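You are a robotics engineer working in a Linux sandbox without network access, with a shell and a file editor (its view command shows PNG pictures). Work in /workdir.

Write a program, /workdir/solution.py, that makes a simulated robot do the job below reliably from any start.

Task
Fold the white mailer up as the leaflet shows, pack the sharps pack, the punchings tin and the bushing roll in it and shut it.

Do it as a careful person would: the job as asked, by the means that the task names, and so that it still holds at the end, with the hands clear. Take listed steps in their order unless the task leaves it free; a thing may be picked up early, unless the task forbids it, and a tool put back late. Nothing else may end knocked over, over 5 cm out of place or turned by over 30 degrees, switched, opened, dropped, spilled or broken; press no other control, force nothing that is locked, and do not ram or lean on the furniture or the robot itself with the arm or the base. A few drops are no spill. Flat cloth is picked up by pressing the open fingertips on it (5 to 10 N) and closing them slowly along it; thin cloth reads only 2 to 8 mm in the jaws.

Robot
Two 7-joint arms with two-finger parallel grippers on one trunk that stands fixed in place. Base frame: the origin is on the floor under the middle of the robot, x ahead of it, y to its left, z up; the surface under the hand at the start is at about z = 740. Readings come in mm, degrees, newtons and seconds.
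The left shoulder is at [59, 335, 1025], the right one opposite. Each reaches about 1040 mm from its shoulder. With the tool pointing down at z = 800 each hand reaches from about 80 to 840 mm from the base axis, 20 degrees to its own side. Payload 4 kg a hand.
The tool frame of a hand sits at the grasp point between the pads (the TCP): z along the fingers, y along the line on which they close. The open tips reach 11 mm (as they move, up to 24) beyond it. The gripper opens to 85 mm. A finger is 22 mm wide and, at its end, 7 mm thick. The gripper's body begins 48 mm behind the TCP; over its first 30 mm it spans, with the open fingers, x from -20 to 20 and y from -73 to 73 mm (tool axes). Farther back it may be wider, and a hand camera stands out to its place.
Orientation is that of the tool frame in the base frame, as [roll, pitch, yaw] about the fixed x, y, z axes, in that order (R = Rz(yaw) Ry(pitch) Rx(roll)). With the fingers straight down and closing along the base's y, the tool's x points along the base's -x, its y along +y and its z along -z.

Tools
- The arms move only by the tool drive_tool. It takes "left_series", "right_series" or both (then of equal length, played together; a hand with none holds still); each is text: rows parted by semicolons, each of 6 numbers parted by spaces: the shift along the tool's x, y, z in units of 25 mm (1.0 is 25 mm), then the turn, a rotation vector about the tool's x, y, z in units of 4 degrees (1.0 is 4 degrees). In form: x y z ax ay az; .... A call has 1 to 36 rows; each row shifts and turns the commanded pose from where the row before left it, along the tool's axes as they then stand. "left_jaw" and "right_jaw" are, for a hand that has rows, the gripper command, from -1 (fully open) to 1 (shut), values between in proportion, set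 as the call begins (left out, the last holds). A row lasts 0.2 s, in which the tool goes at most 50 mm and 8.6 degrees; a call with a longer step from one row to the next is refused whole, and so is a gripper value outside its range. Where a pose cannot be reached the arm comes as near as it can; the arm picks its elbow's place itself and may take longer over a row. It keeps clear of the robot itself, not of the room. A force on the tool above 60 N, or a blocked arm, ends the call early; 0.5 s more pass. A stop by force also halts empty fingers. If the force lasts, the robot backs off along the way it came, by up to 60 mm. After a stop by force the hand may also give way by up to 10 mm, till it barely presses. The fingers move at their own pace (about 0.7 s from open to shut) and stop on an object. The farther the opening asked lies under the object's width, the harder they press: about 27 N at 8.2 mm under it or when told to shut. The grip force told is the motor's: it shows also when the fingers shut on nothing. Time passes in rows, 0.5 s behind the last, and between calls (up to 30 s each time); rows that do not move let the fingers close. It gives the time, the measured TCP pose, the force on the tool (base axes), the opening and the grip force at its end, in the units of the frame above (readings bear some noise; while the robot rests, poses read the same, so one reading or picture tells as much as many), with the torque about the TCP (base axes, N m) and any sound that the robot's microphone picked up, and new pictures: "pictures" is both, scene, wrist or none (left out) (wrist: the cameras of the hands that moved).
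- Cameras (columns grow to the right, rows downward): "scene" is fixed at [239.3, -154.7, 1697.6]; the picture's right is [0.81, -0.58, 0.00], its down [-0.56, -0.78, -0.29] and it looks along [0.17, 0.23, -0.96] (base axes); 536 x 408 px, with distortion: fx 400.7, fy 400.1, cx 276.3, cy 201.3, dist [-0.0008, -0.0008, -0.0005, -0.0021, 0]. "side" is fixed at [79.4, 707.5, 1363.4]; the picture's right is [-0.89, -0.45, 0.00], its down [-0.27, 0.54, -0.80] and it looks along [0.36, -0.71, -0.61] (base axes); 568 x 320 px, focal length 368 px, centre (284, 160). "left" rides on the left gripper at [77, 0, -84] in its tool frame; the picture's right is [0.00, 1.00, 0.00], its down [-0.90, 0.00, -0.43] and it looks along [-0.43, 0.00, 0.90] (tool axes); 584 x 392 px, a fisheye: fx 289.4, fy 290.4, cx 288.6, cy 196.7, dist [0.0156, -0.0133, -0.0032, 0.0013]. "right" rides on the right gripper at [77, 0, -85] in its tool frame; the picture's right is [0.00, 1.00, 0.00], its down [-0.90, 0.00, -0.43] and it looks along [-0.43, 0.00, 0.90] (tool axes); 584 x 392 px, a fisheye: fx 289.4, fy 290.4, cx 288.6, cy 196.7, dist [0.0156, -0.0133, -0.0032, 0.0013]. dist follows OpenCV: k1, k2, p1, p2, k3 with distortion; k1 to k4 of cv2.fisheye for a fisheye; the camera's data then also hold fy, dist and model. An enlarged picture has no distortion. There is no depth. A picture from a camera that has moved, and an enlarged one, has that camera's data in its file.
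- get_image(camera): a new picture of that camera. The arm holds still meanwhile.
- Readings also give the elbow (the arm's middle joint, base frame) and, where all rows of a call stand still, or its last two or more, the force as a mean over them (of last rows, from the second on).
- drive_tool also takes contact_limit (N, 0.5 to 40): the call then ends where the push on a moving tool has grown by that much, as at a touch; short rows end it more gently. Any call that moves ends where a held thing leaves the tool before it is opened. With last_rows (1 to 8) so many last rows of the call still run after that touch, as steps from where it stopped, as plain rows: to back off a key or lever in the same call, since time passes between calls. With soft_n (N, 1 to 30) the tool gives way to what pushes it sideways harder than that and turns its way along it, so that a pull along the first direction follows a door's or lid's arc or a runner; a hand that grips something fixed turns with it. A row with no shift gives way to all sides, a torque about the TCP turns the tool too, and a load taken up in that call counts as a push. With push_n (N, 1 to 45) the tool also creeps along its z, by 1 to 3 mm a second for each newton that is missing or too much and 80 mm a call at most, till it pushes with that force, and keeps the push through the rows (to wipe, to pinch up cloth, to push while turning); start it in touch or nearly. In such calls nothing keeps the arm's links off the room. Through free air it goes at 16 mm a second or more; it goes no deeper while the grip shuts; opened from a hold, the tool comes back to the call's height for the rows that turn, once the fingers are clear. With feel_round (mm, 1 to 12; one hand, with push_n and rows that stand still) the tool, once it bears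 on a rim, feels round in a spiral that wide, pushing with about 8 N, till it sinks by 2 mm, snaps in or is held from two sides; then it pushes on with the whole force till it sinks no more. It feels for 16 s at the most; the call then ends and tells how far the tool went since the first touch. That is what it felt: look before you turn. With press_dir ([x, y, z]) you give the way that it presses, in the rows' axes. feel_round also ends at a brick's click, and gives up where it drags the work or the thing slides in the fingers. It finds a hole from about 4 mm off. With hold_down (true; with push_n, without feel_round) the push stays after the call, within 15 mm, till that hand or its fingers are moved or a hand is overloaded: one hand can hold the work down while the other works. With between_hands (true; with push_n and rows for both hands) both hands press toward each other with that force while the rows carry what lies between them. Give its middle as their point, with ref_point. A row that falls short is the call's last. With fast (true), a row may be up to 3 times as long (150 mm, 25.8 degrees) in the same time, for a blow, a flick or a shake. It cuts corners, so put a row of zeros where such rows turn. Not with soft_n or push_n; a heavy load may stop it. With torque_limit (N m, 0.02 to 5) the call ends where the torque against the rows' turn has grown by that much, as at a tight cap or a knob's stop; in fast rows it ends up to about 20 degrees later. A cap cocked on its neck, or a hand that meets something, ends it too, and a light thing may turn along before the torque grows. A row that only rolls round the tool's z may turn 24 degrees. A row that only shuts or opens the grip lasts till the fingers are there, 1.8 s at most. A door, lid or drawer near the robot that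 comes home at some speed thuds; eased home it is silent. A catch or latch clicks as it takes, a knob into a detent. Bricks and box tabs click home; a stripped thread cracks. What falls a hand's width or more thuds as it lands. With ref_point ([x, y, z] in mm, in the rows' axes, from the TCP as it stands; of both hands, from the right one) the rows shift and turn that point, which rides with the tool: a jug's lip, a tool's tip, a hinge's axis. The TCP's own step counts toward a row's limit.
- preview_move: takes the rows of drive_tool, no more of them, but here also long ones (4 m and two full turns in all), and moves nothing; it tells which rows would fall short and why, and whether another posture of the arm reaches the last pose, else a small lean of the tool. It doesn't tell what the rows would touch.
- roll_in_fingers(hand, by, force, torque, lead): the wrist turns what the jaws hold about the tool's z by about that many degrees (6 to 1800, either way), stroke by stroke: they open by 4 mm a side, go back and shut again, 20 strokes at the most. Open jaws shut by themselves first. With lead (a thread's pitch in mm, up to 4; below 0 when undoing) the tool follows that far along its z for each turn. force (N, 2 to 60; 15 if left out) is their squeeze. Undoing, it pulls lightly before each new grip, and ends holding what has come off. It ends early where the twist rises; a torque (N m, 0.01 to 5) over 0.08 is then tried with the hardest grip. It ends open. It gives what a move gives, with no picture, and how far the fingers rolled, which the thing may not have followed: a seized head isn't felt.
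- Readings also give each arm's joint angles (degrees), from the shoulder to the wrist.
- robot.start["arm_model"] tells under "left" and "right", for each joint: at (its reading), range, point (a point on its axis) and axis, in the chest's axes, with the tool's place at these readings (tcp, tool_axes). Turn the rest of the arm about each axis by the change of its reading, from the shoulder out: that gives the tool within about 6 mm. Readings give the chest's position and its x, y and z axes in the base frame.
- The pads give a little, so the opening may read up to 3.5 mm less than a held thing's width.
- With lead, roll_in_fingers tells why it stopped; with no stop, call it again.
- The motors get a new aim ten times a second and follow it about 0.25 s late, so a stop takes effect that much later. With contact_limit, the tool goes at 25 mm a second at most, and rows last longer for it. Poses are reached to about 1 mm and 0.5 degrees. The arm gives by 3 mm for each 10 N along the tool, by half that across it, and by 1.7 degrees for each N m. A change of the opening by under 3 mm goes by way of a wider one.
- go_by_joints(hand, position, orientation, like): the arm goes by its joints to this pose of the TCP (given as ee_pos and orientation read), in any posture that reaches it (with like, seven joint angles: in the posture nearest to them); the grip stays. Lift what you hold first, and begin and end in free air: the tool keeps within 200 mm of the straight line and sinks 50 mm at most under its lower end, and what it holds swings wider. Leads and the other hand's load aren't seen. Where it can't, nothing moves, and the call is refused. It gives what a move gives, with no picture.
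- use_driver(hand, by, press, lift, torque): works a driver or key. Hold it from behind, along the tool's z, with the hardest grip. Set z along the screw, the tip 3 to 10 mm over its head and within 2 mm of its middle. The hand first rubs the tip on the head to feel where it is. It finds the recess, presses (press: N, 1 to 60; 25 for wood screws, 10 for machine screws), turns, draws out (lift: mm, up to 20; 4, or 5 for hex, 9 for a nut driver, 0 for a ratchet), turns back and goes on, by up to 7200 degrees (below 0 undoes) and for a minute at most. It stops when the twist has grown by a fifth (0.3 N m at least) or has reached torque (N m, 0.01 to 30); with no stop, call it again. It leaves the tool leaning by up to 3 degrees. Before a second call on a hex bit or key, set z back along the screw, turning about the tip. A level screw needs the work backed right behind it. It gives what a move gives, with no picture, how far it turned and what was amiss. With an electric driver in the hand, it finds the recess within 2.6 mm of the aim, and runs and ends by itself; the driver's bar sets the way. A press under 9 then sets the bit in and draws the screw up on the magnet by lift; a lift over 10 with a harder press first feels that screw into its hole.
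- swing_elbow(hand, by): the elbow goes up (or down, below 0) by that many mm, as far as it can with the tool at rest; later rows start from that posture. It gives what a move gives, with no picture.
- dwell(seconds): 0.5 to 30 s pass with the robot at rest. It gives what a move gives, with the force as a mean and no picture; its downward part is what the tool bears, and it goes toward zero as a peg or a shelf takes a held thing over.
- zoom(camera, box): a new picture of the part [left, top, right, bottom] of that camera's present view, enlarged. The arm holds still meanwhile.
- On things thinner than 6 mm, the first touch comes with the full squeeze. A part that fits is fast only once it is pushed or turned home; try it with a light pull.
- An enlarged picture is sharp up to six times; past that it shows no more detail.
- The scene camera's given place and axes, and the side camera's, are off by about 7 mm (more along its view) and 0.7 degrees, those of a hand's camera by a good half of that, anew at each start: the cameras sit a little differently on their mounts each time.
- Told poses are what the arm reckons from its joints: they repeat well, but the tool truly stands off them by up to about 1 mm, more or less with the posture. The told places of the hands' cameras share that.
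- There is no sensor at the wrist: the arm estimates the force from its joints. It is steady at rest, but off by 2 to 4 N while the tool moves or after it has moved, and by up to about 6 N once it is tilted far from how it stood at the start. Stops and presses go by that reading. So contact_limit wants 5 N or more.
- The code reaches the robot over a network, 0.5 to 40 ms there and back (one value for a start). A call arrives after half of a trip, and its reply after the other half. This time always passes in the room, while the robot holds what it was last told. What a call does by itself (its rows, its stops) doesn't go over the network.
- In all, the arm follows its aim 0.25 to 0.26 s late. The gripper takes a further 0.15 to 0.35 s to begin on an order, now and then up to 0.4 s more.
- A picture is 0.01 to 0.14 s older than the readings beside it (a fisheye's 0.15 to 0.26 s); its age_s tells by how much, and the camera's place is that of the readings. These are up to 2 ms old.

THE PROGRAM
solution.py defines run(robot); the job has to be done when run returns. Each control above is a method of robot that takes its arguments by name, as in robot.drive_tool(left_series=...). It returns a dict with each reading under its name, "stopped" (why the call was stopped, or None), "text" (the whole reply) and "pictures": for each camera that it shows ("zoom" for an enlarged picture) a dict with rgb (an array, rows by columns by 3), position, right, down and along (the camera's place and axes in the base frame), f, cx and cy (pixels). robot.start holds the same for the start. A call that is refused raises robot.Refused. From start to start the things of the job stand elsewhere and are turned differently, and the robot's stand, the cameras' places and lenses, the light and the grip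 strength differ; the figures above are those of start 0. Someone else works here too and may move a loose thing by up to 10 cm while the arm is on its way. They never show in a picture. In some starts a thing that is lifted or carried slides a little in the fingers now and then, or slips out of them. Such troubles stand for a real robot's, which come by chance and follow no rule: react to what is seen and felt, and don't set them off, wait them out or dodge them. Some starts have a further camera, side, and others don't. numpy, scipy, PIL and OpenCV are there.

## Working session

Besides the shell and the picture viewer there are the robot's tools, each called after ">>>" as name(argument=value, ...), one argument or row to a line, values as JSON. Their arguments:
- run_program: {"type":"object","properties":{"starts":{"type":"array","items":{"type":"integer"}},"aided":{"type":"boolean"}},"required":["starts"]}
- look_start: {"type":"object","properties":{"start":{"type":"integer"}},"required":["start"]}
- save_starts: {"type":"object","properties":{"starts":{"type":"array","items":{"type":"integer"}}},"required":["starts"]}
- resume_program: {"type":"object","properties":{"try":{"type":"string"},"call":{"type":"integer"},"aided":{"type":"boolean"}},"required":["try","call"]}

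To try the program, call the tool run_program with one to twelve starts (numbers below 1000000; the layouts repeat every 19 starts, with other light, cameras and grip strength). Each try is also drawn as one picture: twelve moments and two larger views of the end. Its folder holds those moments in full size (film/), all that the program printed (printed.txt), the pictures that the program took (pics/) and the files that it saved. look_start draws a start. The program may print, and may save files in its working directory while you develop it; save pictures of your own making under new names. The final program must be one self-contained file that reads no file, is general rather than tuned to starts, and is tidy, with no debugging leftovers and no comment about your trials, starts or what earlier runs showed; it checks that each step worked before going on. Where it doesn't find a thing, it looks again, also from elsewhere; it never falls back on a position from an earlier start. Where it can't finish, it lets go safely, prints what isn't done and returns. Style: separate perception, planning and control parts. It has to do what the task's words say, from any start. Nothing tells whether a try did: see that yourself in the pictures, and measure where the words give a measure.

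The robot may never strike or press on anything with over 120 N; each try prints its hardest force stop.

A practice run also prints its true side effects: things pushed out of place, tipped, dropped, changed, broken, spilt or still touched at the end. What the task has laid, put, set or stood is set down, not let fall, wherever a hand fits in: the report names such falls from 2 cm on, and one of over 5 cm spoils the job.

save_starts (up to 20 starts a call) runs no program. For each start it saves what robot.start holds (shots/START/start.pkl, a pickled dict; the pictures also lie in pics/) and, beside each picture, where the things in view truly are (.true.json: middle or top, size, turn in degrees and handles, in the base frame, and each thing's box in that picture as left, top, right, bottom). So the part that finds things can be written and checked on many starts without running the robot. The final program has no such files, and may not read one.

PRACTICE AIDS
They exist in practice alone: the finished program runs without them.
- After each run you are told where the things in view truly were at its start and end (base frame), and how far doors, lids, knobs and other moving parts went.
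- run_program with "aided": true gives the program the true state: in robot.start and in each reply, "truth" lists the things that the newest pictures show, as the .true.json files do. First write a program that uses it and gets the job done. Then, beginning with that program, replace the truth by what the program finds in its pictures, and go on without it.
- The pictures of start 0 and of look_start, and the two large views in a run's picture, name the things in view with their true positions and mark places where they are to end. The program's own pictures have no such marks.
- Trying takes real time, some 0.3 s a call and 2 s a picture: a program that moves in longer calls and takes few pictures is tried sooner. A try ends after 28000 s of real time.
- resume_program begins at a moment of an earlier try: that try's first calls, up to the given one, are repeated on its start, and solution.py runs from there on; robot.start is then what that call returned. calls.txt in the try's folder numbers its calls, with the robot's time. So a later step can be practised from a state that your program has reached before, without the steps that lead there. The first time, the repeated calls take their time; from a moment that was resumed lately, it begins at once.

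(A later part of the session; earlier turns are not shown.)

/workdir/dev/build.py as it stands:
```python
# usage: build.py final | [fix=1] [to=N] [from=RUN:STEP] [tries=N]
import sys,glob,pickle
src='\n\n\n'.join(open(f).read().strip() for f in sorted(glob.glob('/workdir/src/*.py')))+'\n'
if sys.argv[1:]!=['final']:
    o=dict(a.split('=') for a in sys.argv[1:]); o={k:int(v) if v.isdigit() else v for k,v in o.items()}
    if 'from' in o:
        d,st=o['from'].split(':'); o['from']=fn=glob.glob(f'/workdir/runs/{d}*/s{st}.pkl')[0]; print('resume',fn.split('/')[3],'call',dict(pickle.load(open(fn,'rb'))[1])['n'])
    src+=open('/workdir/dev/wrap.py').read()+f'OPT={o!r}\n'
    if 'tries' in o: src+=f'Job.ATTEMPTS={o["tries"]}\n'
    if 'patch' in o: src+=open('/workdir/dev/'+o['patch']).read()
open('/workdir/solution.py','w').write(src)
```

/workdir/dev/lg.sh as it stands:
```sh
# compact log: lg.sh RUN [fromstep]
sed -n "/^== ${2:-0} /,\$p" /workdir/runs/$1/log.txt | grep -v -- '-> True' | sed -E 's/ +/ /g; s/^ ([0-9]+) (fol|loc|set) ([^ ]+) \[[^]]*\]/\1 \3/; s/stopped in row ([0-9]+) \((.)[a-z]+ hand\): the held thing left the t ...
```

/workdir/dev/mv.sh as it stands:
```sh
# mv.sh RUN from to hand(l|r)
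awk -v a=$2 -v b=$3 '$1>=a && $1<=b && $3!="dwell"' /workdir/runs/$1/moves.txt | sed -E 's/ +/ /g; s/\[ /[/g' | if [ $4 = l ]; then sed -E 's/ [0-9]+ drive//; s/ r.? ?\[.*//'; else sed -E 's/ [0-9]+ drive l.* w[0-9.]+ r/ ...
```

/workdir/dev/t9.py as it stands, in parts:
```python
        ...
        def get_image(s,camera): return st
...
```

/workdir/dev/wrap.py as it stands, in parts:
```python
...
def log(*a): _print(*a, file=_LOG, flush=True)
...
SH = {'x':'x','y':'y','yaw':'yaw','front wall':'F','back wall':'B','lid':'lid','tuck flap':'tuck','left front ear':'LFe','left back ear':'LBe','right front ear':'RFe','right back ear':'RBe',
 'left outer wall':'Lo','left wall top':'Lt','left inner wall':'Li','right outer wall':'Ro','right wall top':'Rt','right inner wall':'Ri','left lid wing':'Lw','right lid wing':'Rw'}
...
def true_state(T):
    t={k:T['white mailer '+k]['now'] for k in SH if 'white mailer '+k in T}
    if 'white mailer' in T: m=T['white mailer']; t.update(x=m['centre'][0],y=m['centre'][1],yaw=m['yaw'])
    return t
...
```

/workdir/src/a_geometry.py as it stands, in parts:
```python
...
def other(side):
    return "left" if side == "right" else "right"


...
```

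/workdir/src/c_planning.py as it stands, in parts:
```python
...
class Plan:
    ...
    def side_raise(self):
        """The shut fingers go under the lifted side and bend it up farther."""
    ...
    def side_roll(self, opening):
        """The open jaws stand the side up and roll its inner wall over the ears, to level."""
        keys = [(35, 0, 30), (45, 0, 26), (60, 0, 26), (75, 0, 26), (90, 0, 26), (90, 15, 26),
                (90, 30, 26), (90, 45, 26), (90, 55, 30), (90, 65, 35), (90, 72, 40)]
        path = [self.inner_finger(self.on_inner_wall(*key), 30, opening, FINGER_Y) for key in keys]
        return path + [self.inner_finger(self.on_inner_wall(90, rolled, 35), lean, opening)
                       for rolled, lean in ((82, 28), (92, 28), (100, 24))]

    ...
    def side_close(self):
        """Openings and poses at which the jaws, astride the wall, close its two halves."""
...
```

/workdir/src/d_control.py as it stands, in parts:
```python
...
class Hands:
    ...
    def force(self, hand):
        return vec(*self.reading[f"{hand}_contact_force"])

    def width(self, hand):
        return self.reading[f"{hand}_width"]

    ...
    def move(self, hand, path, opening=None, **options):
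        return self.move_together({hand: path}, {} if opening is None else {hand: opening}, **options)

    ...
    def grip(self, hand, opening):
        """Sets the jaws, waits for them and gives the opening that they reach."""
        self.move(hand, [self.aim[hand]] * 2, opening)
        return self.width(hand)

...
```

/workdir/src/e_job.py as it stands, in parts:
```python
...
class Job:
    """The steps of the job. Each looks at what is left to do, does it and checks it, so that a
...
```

View /workdir/runs/053_start0/film.png

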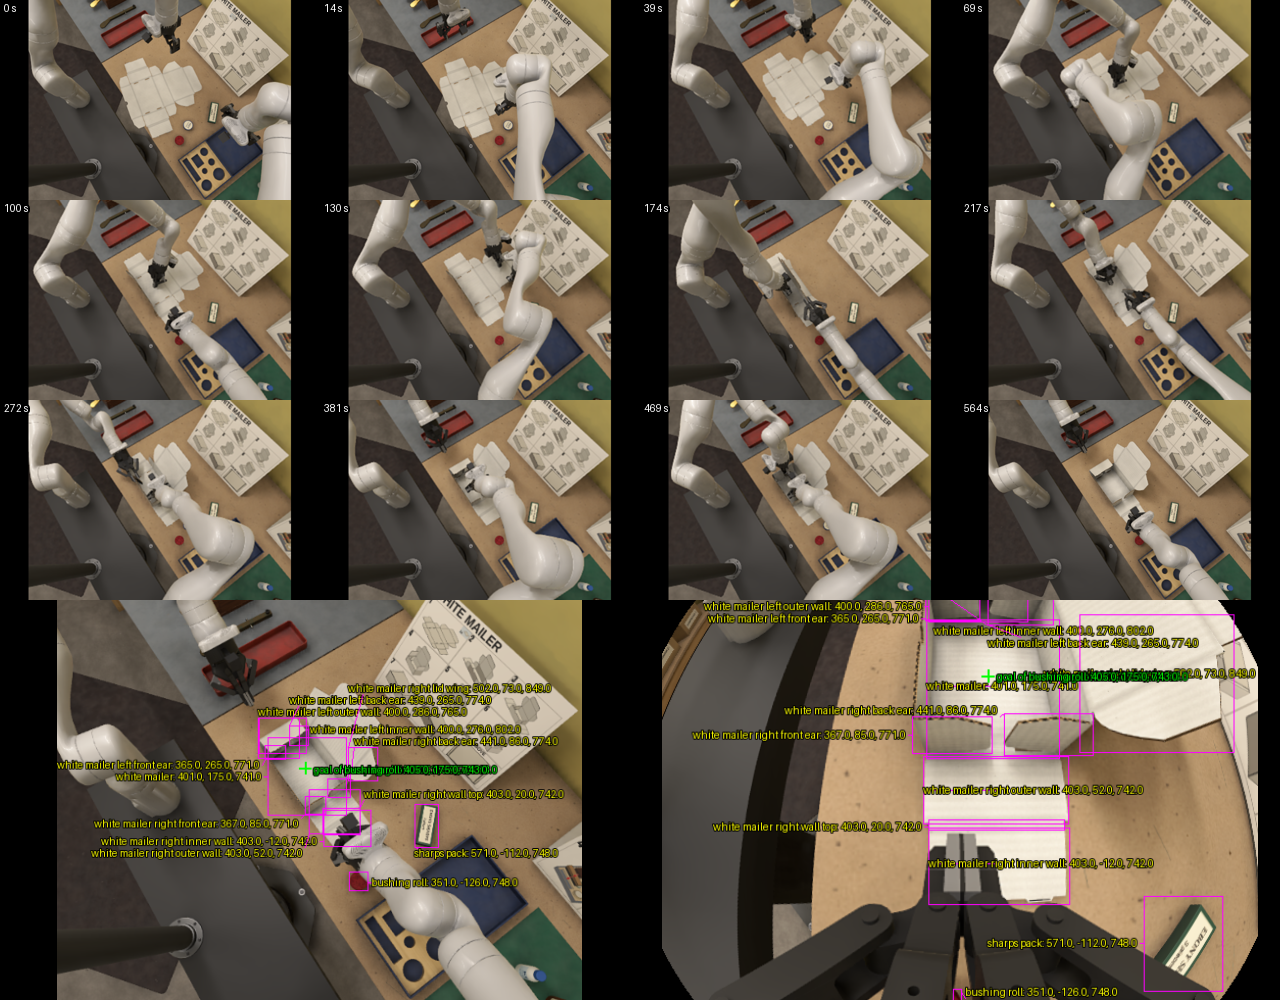

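```bash
cd /workdir && for s in 0 13 4 2 5; do echo "-- $s"; n=$(grep -B3 '^== 4 ' runs/053_start$s/log.txt | grep -oE 'True n [0-9]+' | cut -c8-); sh dev/lg.sh 053_start$s 3 | sed -n '2,7p' | grep -E ' e ' | tail -2;  awk -v a=$((n-13)) -v b=$((n-6)) '$1>=a && $1<=b' runs/053_start$s/moves.txt | sed -E 's/ +/ /g; s/\[ /[/g'; done; grep -h -oE ' B=[0-9]+\([0-9]+\)' runs/05[23]_*/log.txt | tr '\n' ' '
```

```text
-- 0
94 0.76/388 e [-1.2 0. 0. ]
111 0.91/343 e [1.2 -0.2 -0.1] B=80(79) lid=-27(-27) LBe=-8(-7) RFe=-12(-12) RBe=-9 Rw=12
98 151 drive l* [-7.6 -20.4 5.4] F[4.2 -2.5 29.8] w0.0 r [147.1 191.8 93.8] F[0.6 -0.4 -3.1] w0.0
99 152 drive l* [-7.6 -20.4 5.4] F[1.4 -1.1 32.2] w0.0 r [147.1 191.8 93.9] F[0.4 -0.2 -2.9] w0.0
100 156 drive l [-7.6 -20.4 5.4] F[1. -1.7 32.2] w0.0 r* [124. 180.1 48.3] F[-0.1 -2.1 -1.2] w31.9
101 157 drive l [-7.6 -20.4 5.4] F[1.2 -1.4 31.4] w0.0 r* [97.9 172.1 18.3] F[0.2 -2. -1.7] w31.9
102 159 drive l [-7.6 -20.4 5.4] F[0.7 -1.7 31.8] w0.0 r* [97.9 172.6 18.5] F[1.1 -2.2 -1.8] w3.2
103 165 drive l [-7.1 -21.3 5.4] F[-0.6 -3.3 31. ] w0.0 r* [106.2 7.2 92.6] F[6.4 4.1 11.5] w4.4
104 174 dwell l [-7.2 -21.3 5.4] F[-0.8 -3.4 31.2] w0.0 r [106.2 7.1 90.5] F[6.8 4.2 9.4] w3.6
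105 176 drive l [-7.5 -20.9 5.5] F[0.1 -2.9 32. ] w0.0 r* [106. 88.5 107.1] F[3.8 -0.6 -9.4] w3.2
-- 13
107 0.82/436 e [0.6 -0.4 -0.2] LFe=-21(-23)
124 0.91/414 e [0.6 -0.5 -0.3] B=84(84) lid=-32(-32) LBe=-22(-24) RBe=-24 Rw=12
111 167 drive l* [-7.4 -20.1 4.8] F[-1.2 -2.8 30.9] w0.0 r [146.2 189.7 92.8] F[-1.2 0.4 0.7] w0.0
112 168 drive l* [-7.4 -20.1 4.8] F[-3. -3.8 34.6] w0.0 r [146.2 189.7 92.8] F[-0.7 0.1 -0.5] w0.0
113 171 drive l [-7.4 -20.1 4.8] F[-3. -3.6 33.6] w0.0 r* [123.4 180.2 46.7] F[2.3 0.4 -0.6] w31.9
114 172 drive l [-7.4 -20.1 4.8] F[-2.8 -3.4 33.6] w0.0 r* [96.9 173.5 16.4] F[2.1 0.6 0.6] w31.9
115 174 drive l [-7.4 -20.1 4.8] F[-3.1 -3.4 33.8] w0.0 r* [96.5 173.5 17.6] F[-0. -1.2 1.6] w2.9
116 180 drive l [-7.4 -20.1 4.8] F[-3.4 -3.5 33. ] w0.0 r* [104. 5.8 91.4] F[3.3 3.9 20.5] w3.6
117 188 dwell l [-7.4 -20. 4.8] F[-3.5 -3.6 33.2] w0.0 r [103.9 4.2 86.1] F[4.7 1.4 7.2] w3.2
118 190 drive l [-7.4 -20. 4.8] F[-2.7 -3.6 33.6] w0.0 r* [103.9 89. 108.2] F[3.8 1.6 1. ] w3.2
-- 4
106 0.78/417 e [-0. -1. 0.2] LFe=-20(-21)
123 0.95/388 e [0.3 -1. 0.1] B=82(81) lid=-27(-27) LBe=-12(-12) RFe=-22(-21) RBe=-13(-12) Rw=12
110 170 drive l* [-6.1 -19.2 6.1] F[1.7 1.1 32.2] w0.0 r [147.8 190.8 93.2] F[0.4 1.1 0.3] w0.0
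111 171 drive l* [-6.2 -19.2 6.1] F[-0.2 1. 33.4] w0.0 r [147.8 190.8 93.2] F[0.6 1.5 0. ] w0.0
112 174 drive l [-6.2 -19.2 6.1] F[-1. 2.4 32.4] w0.0 r* [124.2 181.2 47.8] F[-1. 0.4 -0.1] w32.0
113 175 drive l [-6.1 -19.2 6.1] F[-0.5 2.5 32. ] w0.0 r* [98. 175. 17.4] F[-1.4 2.8 0.1] w32.0
114 176 drive l [-6.1 -19.2 6.1] F[-0.4 2.1 32.4] w0.0 r* [97.1 174.5 18.3] F[-2.1 1.1 1. ] w3.2
115 182 drive l [-6.1 -19.5 6.1] F[-0.1 3. 30.9] w0.0 r* [104.6 5.8 90.4] F[-0.7 2.4 18. ] w3.6
116 191 dwell l [-6.1 -19.5 6.1] F[0.2 2. 31. ] w0.0 r [104.7 5.3 87.3] F[-1.2 2.4 11.7] w3.2
117 193 drive l [-6.1 -19.5 6.1] F[0.4 0.5 30.8] w0.0 r* [105.2 89.9 105.7] F[-1.6 -0.4 -1.5] w3.2
-- 2
107 0.90/469 e [0.1 0.2 -0.3]
125 0.94/359 e [0.1 -0.4 -0.3] B=85(84) lid=-33(-33) LBe=-20(-24) RBe=-25 Rw=12
112 171 drive l* [-6.3 -21. 5.3] F[-0.3 -1.2 38.2] w0.0 r [145.5 190.1 94.8] F[-0.9 -0.1 -1. ] w0.0
113 171 drive l* [-6.3 -21. 5.4] F[2. 2.9 34.7] w0.0 r [145.4 190.2 94.7] F[-0.5 -0.4 -1.1] w0.0
114 175 drive l [-6.3 -21. 5.4] F[2.4 3.4 33.6] w0.0 r* [123.5 181.3 49.3] F[-0.1 -0.7 0.5] w32.0
115 176 drive l [-6.3 -21. 5.4] F[2.3 3.4 34. ] w0.0 r* [95.9 174.6 19.1] F[0.3 -1. 0.7] w32.0
116 178 drive l [-6.3 -21. 5.4] F[2.3 3.2 33.9] w0.0 r* [96.9 174.5 19.3] F[-0.3 -1.2 0.9] w2.7
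117 184 drive l [-6.5 -20.8 5.4] F[1.9 3.1 33.6] w0.0 r* [105.1 6.3 93.3] F[3. 3. 22.4] w3.2
118 192 dwell l [-6.5 -20.9 5.4] F[1.7 3.3 33.9] w0.0 r [104.9 4.4 88. ] F[4.1 0. 13.3] w3.2
119 194 drive l [-6.5 -20.9 5.4] F[2. 2.8 33.5] w0.0 r* [104.6 89.3 110.4] F[2.3 -0.1 4.5] w2.7
-- 5
116 0.74/390 e [-0.4 -0.2 0.6] LFe=-9(-24)
132 0.95/415 e [1. 0.2 0.3] B=81(81) lid=-29(-29) LFe=-9(-24) LBe=-12(-12) RBe=-13(-12) Rw=12
119 183 drive l* [-5.4 -19.3 5.5] F[-1.4 -3.8 37.2] w0.0 r [147.1 190. 93.8] F[-0.2 0.1 0.8] w0.0
120 184 drive l* [-5.4 -19.3 5.7] F[-0.6 0.4 32.2] w0.0 r [147.1 190. 93.7] F[-0.6 0.1 1. ] w0.0
121 187 drive l [-5.4 -19.3 5.7] F[-0.8 0.7 31.9] w0.0 r* [125. 179.2 47.8] F[-0.1 0.2 2.2] w31.9
122 188 drive l [-5.3 -19.3 5.7] F[-0.8 1.2 31.3] w0.0 r* [97.6 173.1 18.2] F[0.3 2.6 2.1] w31.9
123 190 drive l [-5.3 -19.3 5.7] F[-1.2 0.5 31.6] w0.0 r* [97.8 172.5 19. ] F[-1.6 1.8 3.5] w2.8
124 196 drive l [-5.2 -19.4 5.7] F[-2.2 -0.3 30.9] w0.0 r* [105.5 5.4 91.5] F[2. 6.4 16.8] w4.8
125 204 dwell l [-5.2 -19.4 5.7] F[-2. -0.3 30.9] w0.0 r [105.8 5.9 88.4] F[2.1 6.6 12.3] w3.6
126 206 drive l [-5.2 -19.5 5.7] F[-2.1 -0.5 31.6] w0.0 r* [105.9 88.5 107.3] F[3.1 0.5 -3.3] w3.1
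 B=82(81)  B=86(84)  B=83(83)  B=83(83)  B=83(82)  B=88(88)  B=83(83)  B=83(83)  B=87(87)  B=82(82)  B=86(85)  B=83(83)  B=83(82)  B=87(87)  B=80(79)  B=82(81)  B=86(84)  B=84(84)  B=82(81)  B=87(84)  B=83(83)  B=87(86)  B=85(84)  B=82(81)  B=86(86)  B=81(81)  B=86(84)  B=83(82)  B=87(86) 
```

```bash
cd /workdir && sh dev/mv.sh 053_start0 196 226 l; echo; awk '$1>=268 && $1<=312 && $3!="dwell"' runs/053_start13/moves.txt | sed -E 's/ +/ /g; s/\[ /[/g; s/ [0-9]+ drive//'
```

```text
196 l* [-74.5 0.5 46.7] F[-1. 1. 1.8] w54.0
197 l* [-74.7 0.2 46.3] F[-2.3 -0.4 -1.1] w43.5
198 l* [-71.3 0.6 44.1] F[1.2 -0.2 1.6] w43.5
199 l* [-73.1 0.4 43.9] F[-2.5 -2.3 1.8] w40.1
200 l* [-76.5 -0. 41.2] F[2.9 0.6 -1.8] w38.8
201 l* [-75.1 0. 39.6] F[0.2 -0.7 -0.2] w39.1
202 l* [-75.8 0.3 39.9] F[-2.7 0.1 0.6] w34.8
203 l* [-76.2 0.2 36. ] F[0.1 0.3 3.1] w34.4
204 l* [-78.6 0.2 36.2] F[-1.8 0.3 2.4] w30.0
205 l* [-79.4 0.5 32.1] F[0.1 -0.3 1.6] w29.3
206 l* [-79.4 0.4 32.1] F[0.3 1.4 2.8] w29.3
207 l* [-81. 0.3 32.2] F[-2.7 2.2 2. ] w25.3
208 l* [-82.6 0.5 26.2] F[1.8 -0.7 -3. ] w23.9
209 l* [-83.2 0.4 25.9] F[-0.9 1.4 -0.2] w22.8
210 l* [-85.4 -0.5 25.6] F[1.8 -1.4 0.7] w26.8
211 l* [-86.1 -0.1 25. ] F[-1.4 -1.8 0.2] w23.6
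212 l* [-88.9 0.1 24.9] F[-5.4 -0.5 1.3] w16.7
213 l* [-92.7 -0.1 25.7] F[-7.3 -0.6 -4.6] w9.7
214 l* [-92.9 0.2 23.5] F[-6.5 -2.9 15.7] w9.1
215 l* [-92.9 0.2 23.5] F[-7.1 -1.2 6.1] w9.1
216 l* [-92.3 -0.1 23.8] F[1.8 -0.3 -2. ] w22.4
217 l* [-89.7 0.1 79.3] F[1.5 0.3 -1.1] w22.4
218 l* [-88.7 0.3 79.4] F[1.8 0.2 -1.2] w0.0
219 l* [-87.8 0. 64.9] F[0.7 -0.5 -0.2] w0.0
220 l* [-84.3 0.3 63. ] F[4.9 -7.2 26.7] w0.0
221 l* [-82.3 0.1 62.7] F[3.6 3.2 16.8] w0.0
222 l* [-79.4 0.4 61.9] F[6.3 -1.9 21.8] w0.0
223 l* [-76.1 -0. 60.6] F[6.9 1.7 17. ] w0.0
224 l* [-87.9 0.2 63.7] F[3.9 -1.3 -0.8] w0.0
225 l* [-189.2 -33.3 109.2] F[1.3 0. -2.5] w0.0

268 l [-15.3 0.1 7.3] F[-2.4 -3.1 33.7] w0.0 r* [75.3 0.2 44.9] F[1.3 0.4 2.4] w52.4
269 l [-15.3 0.1 7.3] F[-2.2 -2.9 33.7] w0.0 r* [75.2 0.3 45.2] F[0.1 -0.5 1.6] w42.4
270 l [-15.3 0.1 7.3] F[-1.6 -3. 33.2] w0.0 r* [72.4 0.8 43.2] F[4.4 -0.5 2.2] w42.8
271 l [-15.6 0.3 7.9] F[-2.6 -3.8 0.5] w0.0 r* [72.4 -0.2 43.7] F[2.8 -1.5 1.8] w39.5
272 l* [-15.7 0. 7.3] F[-1. -3.2 37.1] w0.0 r* [72.3 -0.2 43.6] F[3. -2.7 2.6] w39.5
273 l [-15.7 -0. 7.3] F[-1.3 -3.2 37.2] w0.0 r* [73.2 1. 40.5] F[3. -0.8 3.2] w39.1
274 l [-15.9 -0.1 8.2] F[-3.2 -3. 1.7] w0.0 r* [76. 0.2 40.1] F[4.2 -2.6 4.3] w35.5
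275 l* [-16. -0. 7.2] F[-2.1 -3.4 39.7] w0.0 r* [77. 0.4 40.1] F[6.4 -2.6 4.9] w34.4
276 l [-16. -0. 7.2] F[-1.8 -3.7 39.6] w0.0 r* [77.3 0. 38.2] F[3.6 -1.5 7.8] w34.0
277 l [-16.3 -0.4 7.7] F[-3.9 -4.1 2.2] w0.0 r* [75.7 0.3 35.9] F[2.8 -1.9 4.8] w29.6
278 l* [-16.2 -0.4 7.3] F[-3.5 -4.6 39.7] w0.0 r* [76.4 0.2 36.1] F[1.1 -0. 4.1] w28.3
279 l [-16.7 -0.3 8.1] F[-2.9 -3.2 0.4] w0.0 r* [75.7 0.9 33.7] F[-0.3 1.3 1.5] w31.9
280 l* [-16.7 -0.3 7.3] F[-5.2 -3.3 43. ] w0.0 r* [79.3 -0.5 31.2] F[-2.8 1.8 2.3] w28.3
281 l [-16.7 -0.3 7.3] F[-5. -3.3 43. ] w0.0 r* [79.7 -0.8 31.1] F[-5. 0.3 -1.1] w27.2
282 l [-16.6 -0.3 7.3] F[-5.1 -3.3 43. ] w0.0 r* [82.6 -0.9 25.2] F[-3.3 -1.1 4.4] w23.2
283 l [-16.6 -0.3 7.3] F[-5. -3.4 42.8] w0.0 r* [83.2 -1. 24.9] F[-7.1 -1.1 2.9] w23.9
284 l [-16.6 -0.3 7.3] F[-5. -3.2 43.1] w0.0 r* [82. -1.1 25.1] F[-6.7 0.1 2. ] w20.3
285 l [-16.6 -0.3 7.9] F[-3.9 -1.8 3.1] w0.0 r* [85.2 -0.8 27.5] F[3.4 -3.3 5.6] w13.7
286 l [-16.4 -0.1 7.9] F[-3.2 -1.2 2.6] w0.0 r* [84.6 -0.3 27.1] F[2.6 -0.4 6. ] w9.1
287 l [-16.3 -0.1 7.9] F[-3. -1.1 2.3] w0.0 r* [84.7 -0.3 27. ] F[3.3 -2.9 11.5] w9.1
288 l [-16.1 -0.2 7.9] F[-2.8 -1.8 2.4] w0.0 r* [85. -0.6 27. ] F[0.2 -0.5 1.9] w15.6
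289 l [-16.1 -0.2 7.9] F[-2.8 -1.8 2.4] w0.0 r* [85. -0.6 27. ] F[0.1 -0.6 2.1] w15.6
290 l [-16.1 -0.2 7.9] F[-2.8 -1.8 2.4] w0.0 r* [85. -0.6 27.1] F[0.4 -1. 2.2] w23.6
291 l [-16.1 -0.1 7.9] F[-2.9 -1.6 2.5] w0.0 r* [77.7 0.1 29.2] F[2.4 -0.9 2.2] w23.6
292 l [-16.1 -0.1 7.9] F[-2.9 -1.5 2.5] w0.0 r* [77.4 -0.3 29.2] F[0.6 -0.9 2.8] w28.9
293 l [-16.4 -0.1 7.9] F[-3.1 -1.5 2.7] w0.0 r* [74.5 0.5 33.8] F[2.4 -1.1 0.4] w28.9
294 l [-16.4 -0.1 7.9] F[-3.3 -1.6 2.7] w0.0 r* [75.2 0.6 33.8] F[1.3 -1.6 0.5] w33.6
295 l [-16.4 -0.1 7.9] F[-3. -1.5 2.3] w0.0 r* [72.7 0.6 38.1] F[-0. -0.2 1.5] w33.6
296 l [-16.4 -0.1 7.9] F[-3. -1.4 2.3] w0.0 r* [72.7 0.5 38.2] F[-0. -0.3 1.4] w38.8
297 l [-16.4 -0.1 7.9] F[-2.7 -1. 1.8] w0.0 r* [70.4 0.1 41.8] F[-0.5 0.3 0.6] w38.8
298 l [-16.4 -0.1 7.9] F[-3. -0.9 1.8] w0.0 r* [70.4 0.1 41.8] F[0. 0.4 0.3] w42.8
299 l [-16.4 -0.1 7.9] F[-2.5 -1.2 1.7] w0.0 r* [73.6 0.4 43.7] F[1.9 -0. 1.4] w42.8
300 l [-16.4 -0.1 7.9] F[-2.4 -1.4 1.7] w0.0 r* [73.6 0.4 43.7] F[1.9 0.2 1.7] w51.7
301 l [-16.4 -0.1 8. ] F[-2.3 -1.4 0.5] w0.0 r* [196.4 -0.5 34.4] F[0.5 -0. 0.6] w51.7
302 l [-16.4 -0.1 8. ] F[-2.2 -1.4 0.5] w0.0 r* [196.5 -0.4 34.5] F[1.1 0.4 0.6] w0.0
303 l [-16.3 -0.2 8.1] F[-1. -1.8 -0.6] w0.0 r* [168.4 15. 69.2] F[-0.4 -0.5 1.7] w0.0
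304 l [-16.4 -0.2 8. ] F[-0.7 -2. -0.7] w0.0 r* [188. -31.3 109. ] F[2.7 -0.8 1.7] w0.0
305 l* [-16.4 -0.2 8. ] F[-1. -2. -0.8] w0.0 r [187.8 -31.3 109. ] F[2.9 -0.6 2.6] w0.0
306 l* [-187.7 -30. 109.7] F[-1.6 -0.9 -2. ] w0.0 r [187.7 -31.4 109. ] F[1.8 -0.4 2. ] w0.0
307 l* [-190.7 -28.3 109.4] F[-1.8 -0.8 -2.6] w0.0 r [187.8 -31.2 109. ] F[2.2 -1.1 1.1] w0.0
308 l* [-15.2 -0.2 91.2] F[-1.3 -2.4 -2.6] w0.0 r [187.8 -31.2 109.1] F[1.5 0.8 1.1] w0.0
312 l* [-15.8 -0.5 76. ] F[-0.6 -1.4 -2. ] w0.0 r [191.5 -33.3 109. ] F[1.5 1.4 0.6] w0.0
```

```bash
cd /workdir && cat dev/p_lock.py; sh dev/mv.sh 053_start0 186 196 l; sh dev/mv.sh 053_start0 192 196 r;  sh dev/mv.sh 053_start13 205 209 l; grep -E '^ +(185|191|228|236) ' runs/053_start0/log.txt | cut -c1-80
cat > dev/p_roll.py <<'E'
def _angles(self, side, tag):
    ROB.get_image(camera=other(side)); ROB.get_image(camera=side); t=true_state(ROB.fresh); m=self.mailer
    p=self.hands.pose(side)
    log(ROB.n,tag,*['%s=%.0f'%(SH[k],t[k]) for k in (side+' outer wall',side+' wall top',side+' inner wall','back wall','front wall',side+' back ear',side+' front ear') if k in t],'xy',t.get('x'),t.get('y'),'F',self.hands.force(side)@m.axes,'w',self.hands.width(side))
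def roll_side(self, side):
    plan = self.plan(side)
    way_there, arc, way_back = plan.side_raise()
    roll = plan.side_roll(52)
    self.hands.move(side, way_there, 0)
    self.hands.move(side, arc, step=15); _angles(self,side,'arc')
    self.hands.move(side, way_back + roll[:1]); _angles(self,side,'back')
    self.hands.grip(side, 52)
    for i,p in enumerate(roll[1:]):
        self.hands.move(side, [p], step=15); _angles(self,side,'roll%d'%(i+1))
    for opening, pose in plan.side_close():
        self.hands.grip(side, opening)
        self.hands.move(side, [pose]); _angles(self,side,'close')
Job.roll_side=roll_side
E
python dev/build.py from=053_start0:7 to=8 tries=1 patch=p_roll.py
```

```text
_mt=Hands.move_together
def _m(s,paths,*a,**k):
    r=_mt(s,paths,*a,**k)
    if any(f.name=='lock_side' for f in traceback.extract_stack()[-5:]):
        h=list(paths)[0]
        if s.opening[h]<24:
            ROB.get_image(camera=other(h)); o,t,i=[ROB.T['white mailer '+h+k]['now'] for k in (' outer wall',' wall top',' inner wall')]; d=lambda a:vec(cos(a),sin(a)); p=s.pose(h); m=JOB.mailer
            log(' ',o,t,i,'tab',vec(93.2,1.4)+58*d(o)+6.9*d(o+t)+57.4*d(o+t+i),m.to_local(p.position+p.axes@TIP)[::2],(s.force(h)@m.axes)[::2],'w%.0f/%.1f g%.0f'%(s.opening[h],s.width(h),s.reading[h+'_gripper_force']))
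    return r
Hands.move_together=_m
186 l* [-166. -75.8 8. ] F[2.2 -1.1 0.2] w0.0
187 l* [-134.4 -65.7 44. ] F[-3.4 -3.1 -0.1] w0.0
188 l* [-168.8 14.4 70.5] F[2.4 -0.7 -1.3] w0.0
192 l* [-216.4 -0.2 14.7] F[1.9 -0.2 1.2] w0.0
193 l* [-136.6 -0.1 92.2] F[-2.5 -1. -0.9] w0.0
194 l* [-197.7 -0.6 36.2] F[0.9 -1.7 -1.6] w0.0
195 l* [-197.7 0.1 36.1] F[-0.1 -1.6 -0.3] w52.4
196 l* [-74.5 0.5 46.7] F[-1. 1. 1.8] w54.0
192 r [16.4 4.3 8. ] F[1.5 -2. 31.7] w0.0
193 r [16.4 4.3 8. ] F[2.3 -1.5 32.1] w0.0
194 r [16.4 4.3 8. ] F[3.1 -1.4 32.3] w0.0
195 r [16.4 4.4 8. ] F[2.9 -1.2 31.9] w0.0
196 r [16.4 4.4 8. ] F[2.6 -1.3 30.8] w0.0
205 l* [-215.1 -0.1 15.5] F[-0.5 -3.2 -2.3] w0.0
206 l* [-136. 0.4 92.9] F[-3.6 -3.3 -2.1] w0.0
207 l* [-197.6 0.6 35.6] F[-2.4 -2.8 -2.4] w0.0
208 l* [-197.8 0.3 36.8] F[-2.7 -2.9 -2.1] w52.1
209 l* [-74.3 0.4 46.2] F[-4.1 -0.1 1.1] w52.8
   185 fol 0.94/149 [396.2 177.1 -91.2] e [-1.8  1.1 -0.2]
   191 fol 0.86/149 [396.3 177.7 -91.2] e [-1.7  1.7 -0.2] Lo=17(19)
   228 fol 0.71/136 [400.4 178.  -90.8] e [ 1.4 -3.   0.2] Lo=50 Lt=57(43) Li=49
   236 fol 0.53/164 [401.1 178.7 -90.3] e [ 2.1 -2.3  0.7] Lt=57(43) Li=49(63)
resume 053_start0 call 182
```

>>> resume_program(
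  try="053_start0",
  call=182,
  aided=true,
)

```text
start 0: the program ran to its end; ended at 384 s after 101 calls; force stops 0; side effects: none; picture: runs/054_start0/film.png
truly, at the start (base frame, mm): white mailer middle [350.0, 154.0, 741.0], turned -103.0 degrees; sharps pack middle [571.0, -112.0, 748.0], turned -138.0 degrees; white mailer inside top [354.0, 153.0, 743.0], turned -103.0 degrees; punchings tin middle [428.0, -92.0, 749.0], turned -154.0 degrees; bushing roll middle [351.0, -126.0, 748.0], turned -115.0 degrees; white mailer left lid wing middle [544.0, 215.0, 741.0], turned to 0.0 degrees (shut 90.0, open 0.0); white mailer left back ear middle [460.0, 248.0, 741.0], turned to 0.0 degrees (shut 90.0, open 0.0); care kit case middle [467.0, -295.0, 754.0], turned -90.0 degrees; white mailer lid middle [520.0, 115.0, 741.0], turned to -0.0 degrees (shut 90.0, open 0.0); white mailer back wall middle [436.0, 134.0, 741.0], turned to -0.0 degrees (shut 90.0, open 0.0); white mailer left outer wall middle [377.0, 273.0, 741.0], turned to -0.0 degrees (shut 90.0, open 0.0); white mailer tuck flap middle [601.0, 97.0, 741.0], turned to -0.0 degrees (shut 90.0, open 0.0); white mailer left wall top middle [384.0, 305.0, 741.0], turned to 0.0 degrees (shut 90.0, open 0.0); white mailer left inner wall middle [391.0, 336.0, 741.0], turned to 0.0 degrees (shut 90.0, open 0.0); white mailer right lid wing middle [498.0, 14.0, 741.0], turned to 0.0 degrees (shut 90.0, open 0.0); white mailer right back ear middle [409.0, 21.0, 741.0], turned to 0.0 degrees (shut 90.0, open 0.0)
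truly, at the end (base frame, mm): white mailer middle [398.0, 176.0, 741.0], turned -91.0 degrees; sharps pack middle [571.0, -112.0, 748.0], turned -138.0 degrees; white mailer inside top [402.0, 176.0, 743.0], turned -91.0 degrees; punchings tin middle [428.0, -92.0, 749.0], turned -154.0 degrees; bushing roll middle [351.0, -126.0, 748.0], turned -115.0 degrees; white mailer left wall top middle [400.0, 305.0, 790.0], turned to 43.3 degrees (shut 90.0, open 0.0); white mailer left inner wall middle [400.0, 279.0, 805.0], turned to 62.2 degrees (shut 90.0, open 0.0); white mailer right inner wall middle [395.0, -11.0, 742.0], turned to -0.0 degrees (shut 90.0, open 0.0); white mailer right wall top middle [395.0, 21.0, 742.0], turned to -0.0 degrees (shut 90.0, open 0.0); white mailer left outer wall middle [400.0, 287.0, 764.0], turned to 51.3 degrees (shut 90.0, open 0.0); white mailer left front ear middle [365.0, 267.0, 771.0], turned to 89.4 degrees (shut 90.0, open 0.0); white mailer right front ear middle [362.0, 87.0, 771.0], turned to 91.2 degrees (shut 90.0, open 0.0); white mailer right outer wall middle [396.0, 53.0, 742.0], turned to 0.1 degrees (shut 90.0, open 0.0); white mailer right back ear middle [435.0, 86.0, 774.0], turned to 91.1 degrees (shut 90.0, open 0.0); white mailer left back ear middle [438.0, 265.0, 774.0], turned to 90.7 degrees (shut 90.0, open 0.0); white mailer right lid wing middle [497.0, 71.0, 849.0], turned to 13.6 degrees (shut 90.0, open 0.0)
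truly, parts that move: white mailer left lid wing turns from 90 (shut) to 0 (open) degrees: 0 at the start, 0 to 0.3 on the way, 0.3 at the end; white mailer left back ear turns from 90 (shut) to 0 (open) degrees: 0 at the start, -6.7 to 155.6 on the way, 90.7 at the end; white mailer lid turns from 90 (shut) to 0 (open) degrees: -0 at the start, -48.7 to -0 on the way, -25.7 at the end; white mailer back wall turns from 90 (shut) to 0 (open) degrees: -0 at the start, -0 to 143.3 on the way, 79.6 at the end; white mailer left outer wall turns from 90 (shut) to 0 (open) degrees: -0 at the start, -0 to 90.5 on the way, 51.3 at the end; white mailer tuck flap turns from 90 (shut) to 0 (open) degrees: -0 at the start, -0 to 0.3 on the way, 0.3 at the end; white mailer left wall top turns from 90 (shut) to 0 (open) degrees: 0 at the start, 0 to 76.3 on the way, 43.3 at the end; white mailer left inner wall turns from 90 (shut) to 0 (open) degrees: 0 at the start, 0 to 110.5 on the way, 62.2 at the end
Not done: roll and lock the left side
```

```bash
cd /workdir; d=$(ls runs | tail -1); echo $d; sh dev/lg.sh $d 8
```

```text
054_start0
== 8 roll and lock the left side
185 0.96/151 e [-1.8 1.2 -0.2] F=87(87) B=81(80) lid=-27 LFe=91(90) LBe=91(91) RFe=91(91) RBe=92(91) Rw=12
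191 0.85/148 e [-2.5 1.5 -0.2] Lo=17(19)
195 arc Lo=64 Lt=6 Li=5 B=79 F=87 LBe=91 LFe=90 xy 399.0 176.0 F [-1.1 -0.7 -0.8] w 0.0
198 back Lo=29 Lt=1 Li=1 B=79 F=87 LBe=91 LFe=90 xy 399.0 176.0 F [1.8 -1.6 -1.7] w 0.0
202 roll1 Lo=44 Lt=8 Li=8 B=79 F=87 LBe=91 LFe=90 xy 399.0 176.0 F [-1.2 -1.9 1.5] w 52.4
205 roll2 Lo=60 Lt=5 Li=4 B=79 F=87 LBe=91 LFe=90 xy 399.0 176.0 F [-0.1 -1. -0.6] w 52.1
208 roll3 Lo=73 Lt=5 Li=4 B=79 F=87 LBe=91 LFe=90 xy 399.0 176.0 F [-0.9 -1.4 -1.3] w 52.1
211 roll4 Lo=87 Lt=5 Li=4 B=79 F=87 LBe=91 LFe=90 xy 399.0 176.0 F [-2.8 0.3 -2.9] w 52.1
214 roll5 Lo=90 Lt=7 Li=5 B=79 F=87 LBe=91 LFe=90 xy 399.0 176.0 F [-0.7 -1.5 -2.6] w 52.4
217 roll6 Lo=90 Lt=13 Li=10 B=79 F=87 LBe=91 LFe=90 xy 399.0 176.0 F [-2.7 -1. 0.3] w 52.4
220 roll7 Lo=90 Lt=26 Li=13 B=79 F=87 LBe=91 LFe=90 xy 399.0 176.0 F [-1.9 0.1 1.8] w 52.4
223 roll8 Lo=90 Lt=34 Li=12 B=79 F=87 LBe=91 LFe=91 xy 399.0 176.0 F [-2.3 -2.1 1.9] w 52.8
226 roll9 Lo=90 Lt=43 Li=12 B=79 F=87 LBe=92 LFe=92 xy 399.0 176.0 F [-3.5 -1. 2. ] w 53.6
229 roll10 Lo=90 Lt=50 Li=11 B=79 F=87 LBe=93 LFe=92 xy 399.0 176.0 F [-2.5 -1.7 1.4] w 54.0
232 roll11 Lo=90 Lt=59 Li=11 B=80 F=87 LBe=94 LFe=92 xy 399.0 176.0 F [-1.3 0.8 1.2] w 54.0
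235 roll12 Lo=90 Lt=68 Li=13 B=80 F=87 LBe=96 LFe=92 xy 399.0 176.0 F [-0.8 0.4 1.8] w 54.3
238 roll13 Lo=90 Lt=72 Li=20 B=80 F=87 LBe=97 LFe=92 xy 399.0 176.0 F [0.3 2.4 2.2] w 54.3
242 close Lo=90 Lt=74 Li=34 B=81 F=87 LBe=97 LFe=91 xy 399.0 176.0 F [2.5 -1. 3.6] w 44.5
 244 !! held l1
247 close Lo=89 Lt=74 Li=46 B=81 F=87 LBe=92 LFe=90 xy 398.0 176.0 F [2.8 1.5 0.1] w 39.1
 249 !! held l1
252 close Lo=90 Lt=74 Li=60 B=82 F=87 LBe=93 LFe=90 xy 398.0 176.0 F [0.8 -0.6 -0.8] w 33.6
 254 !! held l1
257 close Lo=89 Lt=74 Li=72 B=82 F=87 LBe=92 LFe=90 xy 398.0 176.0 F [0.7 -0.3 -0.8] w 28.3
261 close Lo=89 Lt=76 Li=84 B=82 F=87 LBe=89 LFe=90 xy 398.0 176.0 F [2.9 -0.1 -0.2] w 22.8
279 0.73/139 e [1.6 -1.8 0.4] Lo=50 Lt=57(43) Li=49(62)
PRINT Could not roll and lock the left side: it sprang open
 -> False n 283 t384 cpu2
```

```bash
cd /workdir; for s in 1 5; do sh dev/lg.sh 053_start$s 2 | sed '/^== 3/,$d'; done; n=$(grep -m1 -B1 'PRINT' runs/053_start1/log.txt | head -1 | awk '{print $1}'); awk -v a=$((n-11)) -v b=$((n+16)) '$1>=a && $1<=b && $3!="dwell"' runs/053_start1/moves.txt | sed -E 's/ +/ /g; s/\[ /[/g; s/ [0-9]+ drive//';  n=$(grep -m1 -B1 'PRINT' runs/053_start5/log.txt | head -1 | awk '{print $1}'); awk -v a=$((n-6)) -v b=$((n)) '$1>=a && $1<=b && $3!="dwell"' runs/053_start5/moves.txt | sed -E 's/ +/ /g; s/\[ /[/g; s/ [0-9]+ drive//'; echo; sh dev/mv.sh 053_start4 123 131 l; echo; sh dev/lg.sh 053_start1 13 | sed '/^== 14/,$d';  sh dev/mv.sh 053_start1 384 412 r; grep -c "slipped off" runs/05[23]*/log.txt runs/045*/log.txt | grep -v ':0'
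```

```text
== 2 fold up the front wall
56 0.95/404 e [-0.3 -0.2 -0.5]
64 0.99/150 e [-2.5 -0.7 -0.4]
70 0.74/232 e [-0.9 0.6 -0. ]
PRINT Could not fold up the front wall: its edge slipped off the finger
78 0.93/396 e [-0.1 0.1 -0.6] F=6(6)
86 0.87/132 e [-2.1 -0.1 -0.4]
92 0.67/206 e [0.9 1.5 -0.4] F=27(30)
100 0.85/293 e [0.3 -0.1 -0.5] F=87(88) LFe=-15(-18) RFe=-18(-18)
== 2 fold up the front wall
43 0.93/395 e [1.2 -1.4 0.4]
51 0.99/135 e [-0.4 0.5 0.3]
57 0.71/214 e [0.1 -0.6 0.5]
PRINT Could not fold up the front wall: its edge slipped off the finger
65 0.92/387 e [1.3 -0.3 0.4]
73 0.99/134 e [-0. 0.7 0.3]
79 0.71/208 e [0.9 0.2 0.3] F=25(28)
87 0.89/305 e [0.9 -0.6 0.3] F=89(90) LFe=-11(-24) RFe=-23(-24)
59 l* [6.7 7.2 7.2] F[-2.1 -5.7 25.5] w0.0 r [188.8 -32.6 111. ] F[-2.3 0. -1.8] w0.0
60 l* [6.7 7.2 7. ] F[-0.8 0.5 34.8] w0.0 r [188.9 -32.6 111. ] F[-1.9 -0.4 -1. ] w0.0
61 l* [6.7 7.1 7. ] F[1.7 2.7 36.3] w0.0 r [188.9 -32.6 111. ] F[-1.9 -0.7 -0.8] w0.0
62 l [6.7 7.1 7. ] F[1.5 3.5 36.1] w0.0 r* [24. -134.8 40.2] F[-1.5 0.9 -0.3] w0.0
65 l [6.2 9.3 7. ] F[1. 3.7 36.1] w0.0 r* [23.6 -136.4 8.5] F[0.4 1.8 -0.4] w0.0
66 l [6.2 9.3 7. ] F[1.1 4.1 35.7] w0.0 r* [24.1 -90.5 49.5] F[-0.2 -0.7 0.5] w0.0
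67 l [6.2 9.3 7. ] F[1.3 4.1 35.8] w0.0 r* [23.8 -133.6 50.3] F[-0.5 0.7 0.1] w0.0
71 l [7.6 7.7 7. ] F[0.6 4.6 35.9] w0.0 r* [189.7 -34.5 111. ] F[-1.4 -0.5 -1. ] w0.0
72 l* [7.6 7.7 7. ] F[1.1 4.6 35.6] w0.0 r [189.4 -34.2 110.1] F[-1.4 -1.9 -0.8] w0.0
73 l* [-188.6 -25.4 110.7] F[0.4 -0.8 1.7] w0.0 r [189.3 -34. 110. ] F[-0.9 -1.2 0. ] w0.0
74 l* [-189.8 -25.8 110.8] F[0.1 -0.5 0.7] w0.0 r [189.3 -33.9 110. ] F[-0.8 -0.4 0.5] w0.0
75 l* [6.6 7.7 93.9] F[-0.5 -0.1 0.7] w0.0 r [189.4 -33.7 110. ] F[-0.6 0. 0.7] w0.0
79 l* [6.9 7.6 78.9] F[0.9 -1.5 0.8] w0.0 r [189. -32.9 110. ] F[-0.8 0.8 -0.2] w0.0
80 l* [6.8 7. 13.6] F[-0.3 -0.3 1.4] w0.0 r [189. -32.9 110. ] F[-1.2 0.4 -0.2] w0.0
81 l* [6.6 7. 7.4] F[-3.7 -4.9 26. ] w0.0 r [189. -33.2 110.2] F[-1.1 0.2 -0.5] w0.0
82 l* [6.6 7. 7.2] F[0.3 1. 32.5] w0.0 r [189.2 -33.2 110.2] F[-1.4 0.3 -0.7] w0.0
83 l* [6.6 7. 7.1] F[-0.7 2.8 36.1] w0.0 r [189.1 -33.2 110.2] F[-1.2 0.2 -0.4] w0.0
84 l [6.6 7. 7.1] F[-0.8 3.3 36. ] w0.0 r* [24.3 -135. 40.8] F[-0.7 0.8 -0.1] w0.0
52 l [8.2 7.7 6.9] F[0.9 3.3 34.3] w0.0 r* [24.1 -135.2 8.2] F[-1.6 -0.3 0. ] w0.0
53 l [8.2 7.7 6.9] F[1.7 3.7 34.2] w0.0 r* [24.5 -90.7 49.5] F[0.7 0.6 -0.5] w0.0
54 l [8.2 7.7 6.9] F[1.7 4. 34.3] w0.0 r* [24.8 -133. 49.8] F[0.9 0.6 0. ] w0.0

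124 l* [-6.2 -19.8 8.4] F[0.8 -0.8 -0.9] w0.0
125 l* [-127.7 -24.5 89.7] F[1.2 -0.2 -0.9] w0.0
126 l* [-127.7 -24.4 89.7] F[1.2 0.5 -0.8] w0.0
127 l* [-7.8 -22.1 9.9] F[-0.8 -1. -0.2] w0.0
128 l* [-129.1 -26.3 91. ] F[0.8 0.3 -1. ] w0.0
129 l [-129.1 -26.3 91. ] F[0.1 -0.6 -1.7] w0.0
130 l* [-15.9 0.5 91.5] F[1.3 -0.7 -0.8] w0.0

== 13 pack the sharps pack
377 0.65/293 e [-1.1 -0.3 0.3]
 381 find_on_desk sharps pack (([715. , -97.5]), 150) score 0.58 e [-7. 5.5] 0
 384 find_near sharps pack (([721. , -102.5]), 150) score 0.81 e [-1. 0.5] 0
 387 find_near sharps pack None score 0.77 e [718.0, -29.0, 748.0] 0
 392 find_on_desk sharps pack (([717.5, -30. ]), 155) score 0.56 e [-0.5 -1. ] 0
 393 !! right hand out of reach, approached as far as the arm can: row 2 (row 2: joint 4 at its end (1 is at the shoulder); short by 8.0 mm and 1.0 degrees)
PRINT Could not pack the sharps pack: an arm could not go on (approached as far as the arm can: row 2 (row 2: joint 4 at its end (1 is at the shoulder); short by 8.0 mm a
400 0.58/265 e [-1.1 -0.6 0.4]
 404 find_on_desk sharps pack (([715. , -27.5]), 155) score 0.48 e [-3. 1.5] 0
 407 find_near sharps pack (([717. , -28.5]), 156) score 0.81 e [-1. 0.5] 0
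 410 find_near sharps pack (([717. , -28.5]), 156) score 0.75 e [-1. 0.5] 0
417 0.78/278 e [-1.4 -0.6 0.1]
426 0.66/301 e [-1.1 -0.5 0.5]
 430 find_near sharps pack (([429.9, 175.5]), 90) score 0.68 e [-0.1 -1.5] 0
434 0.76/371 e [-0.5 1. 0.3] tuck=44(48)
443 0.77/241 e [0.1 0.9 0.3]
 447 find_near sharps pack (([430.1, 175.9]), 90) score 0.58 e [0.1 -0.1] 0
 452 !! held l3
458 0.68/307 e [-1. -1.1 0.4]
 462 find_near sharps pack (([461. , 173.9]), 90) score 0.71 e [-0. -1.1] 0
385 r* [280.5 292.5 43.2] F[-1.4 -0.1 0.6] w62.1
388 r* [280. 292.2 108.3] F[-0.5 0.5 -0.4] w62.1
393 r* [215.8 288.2 107.7] F[-0.5 0. -0.7] w62.1
394 r [215.5 288.7 107.8] F[-0.4 -1.4 0.3] w62.1
395 r* [215.5 288.7 107.9] F[-0.5 -1.1 0.6] w62.1
396 r* [190.2 -30.2 109.7] F[-1.7 0.5 0.3] w62.1
397 r* [189. -30.4 110.1] F[-1.6 0.4 0.7] w62.1
405 r* [205.6 286. 108.4] F[-1.5 0.6 1.9] w62.1
408 r* [205.8 289.3 44.5] F[-0. -0.8 -0.4] w62.1
411 r* [205. 289.6 2.9] F[0.5 -0. 1.2] w62.1
412 r* [205.2 289.6 3.2] F[-0.2 0. 0.8] w38.0
runs/053_start1/log.txt:1
runs/053_start5/log.txt:1
```

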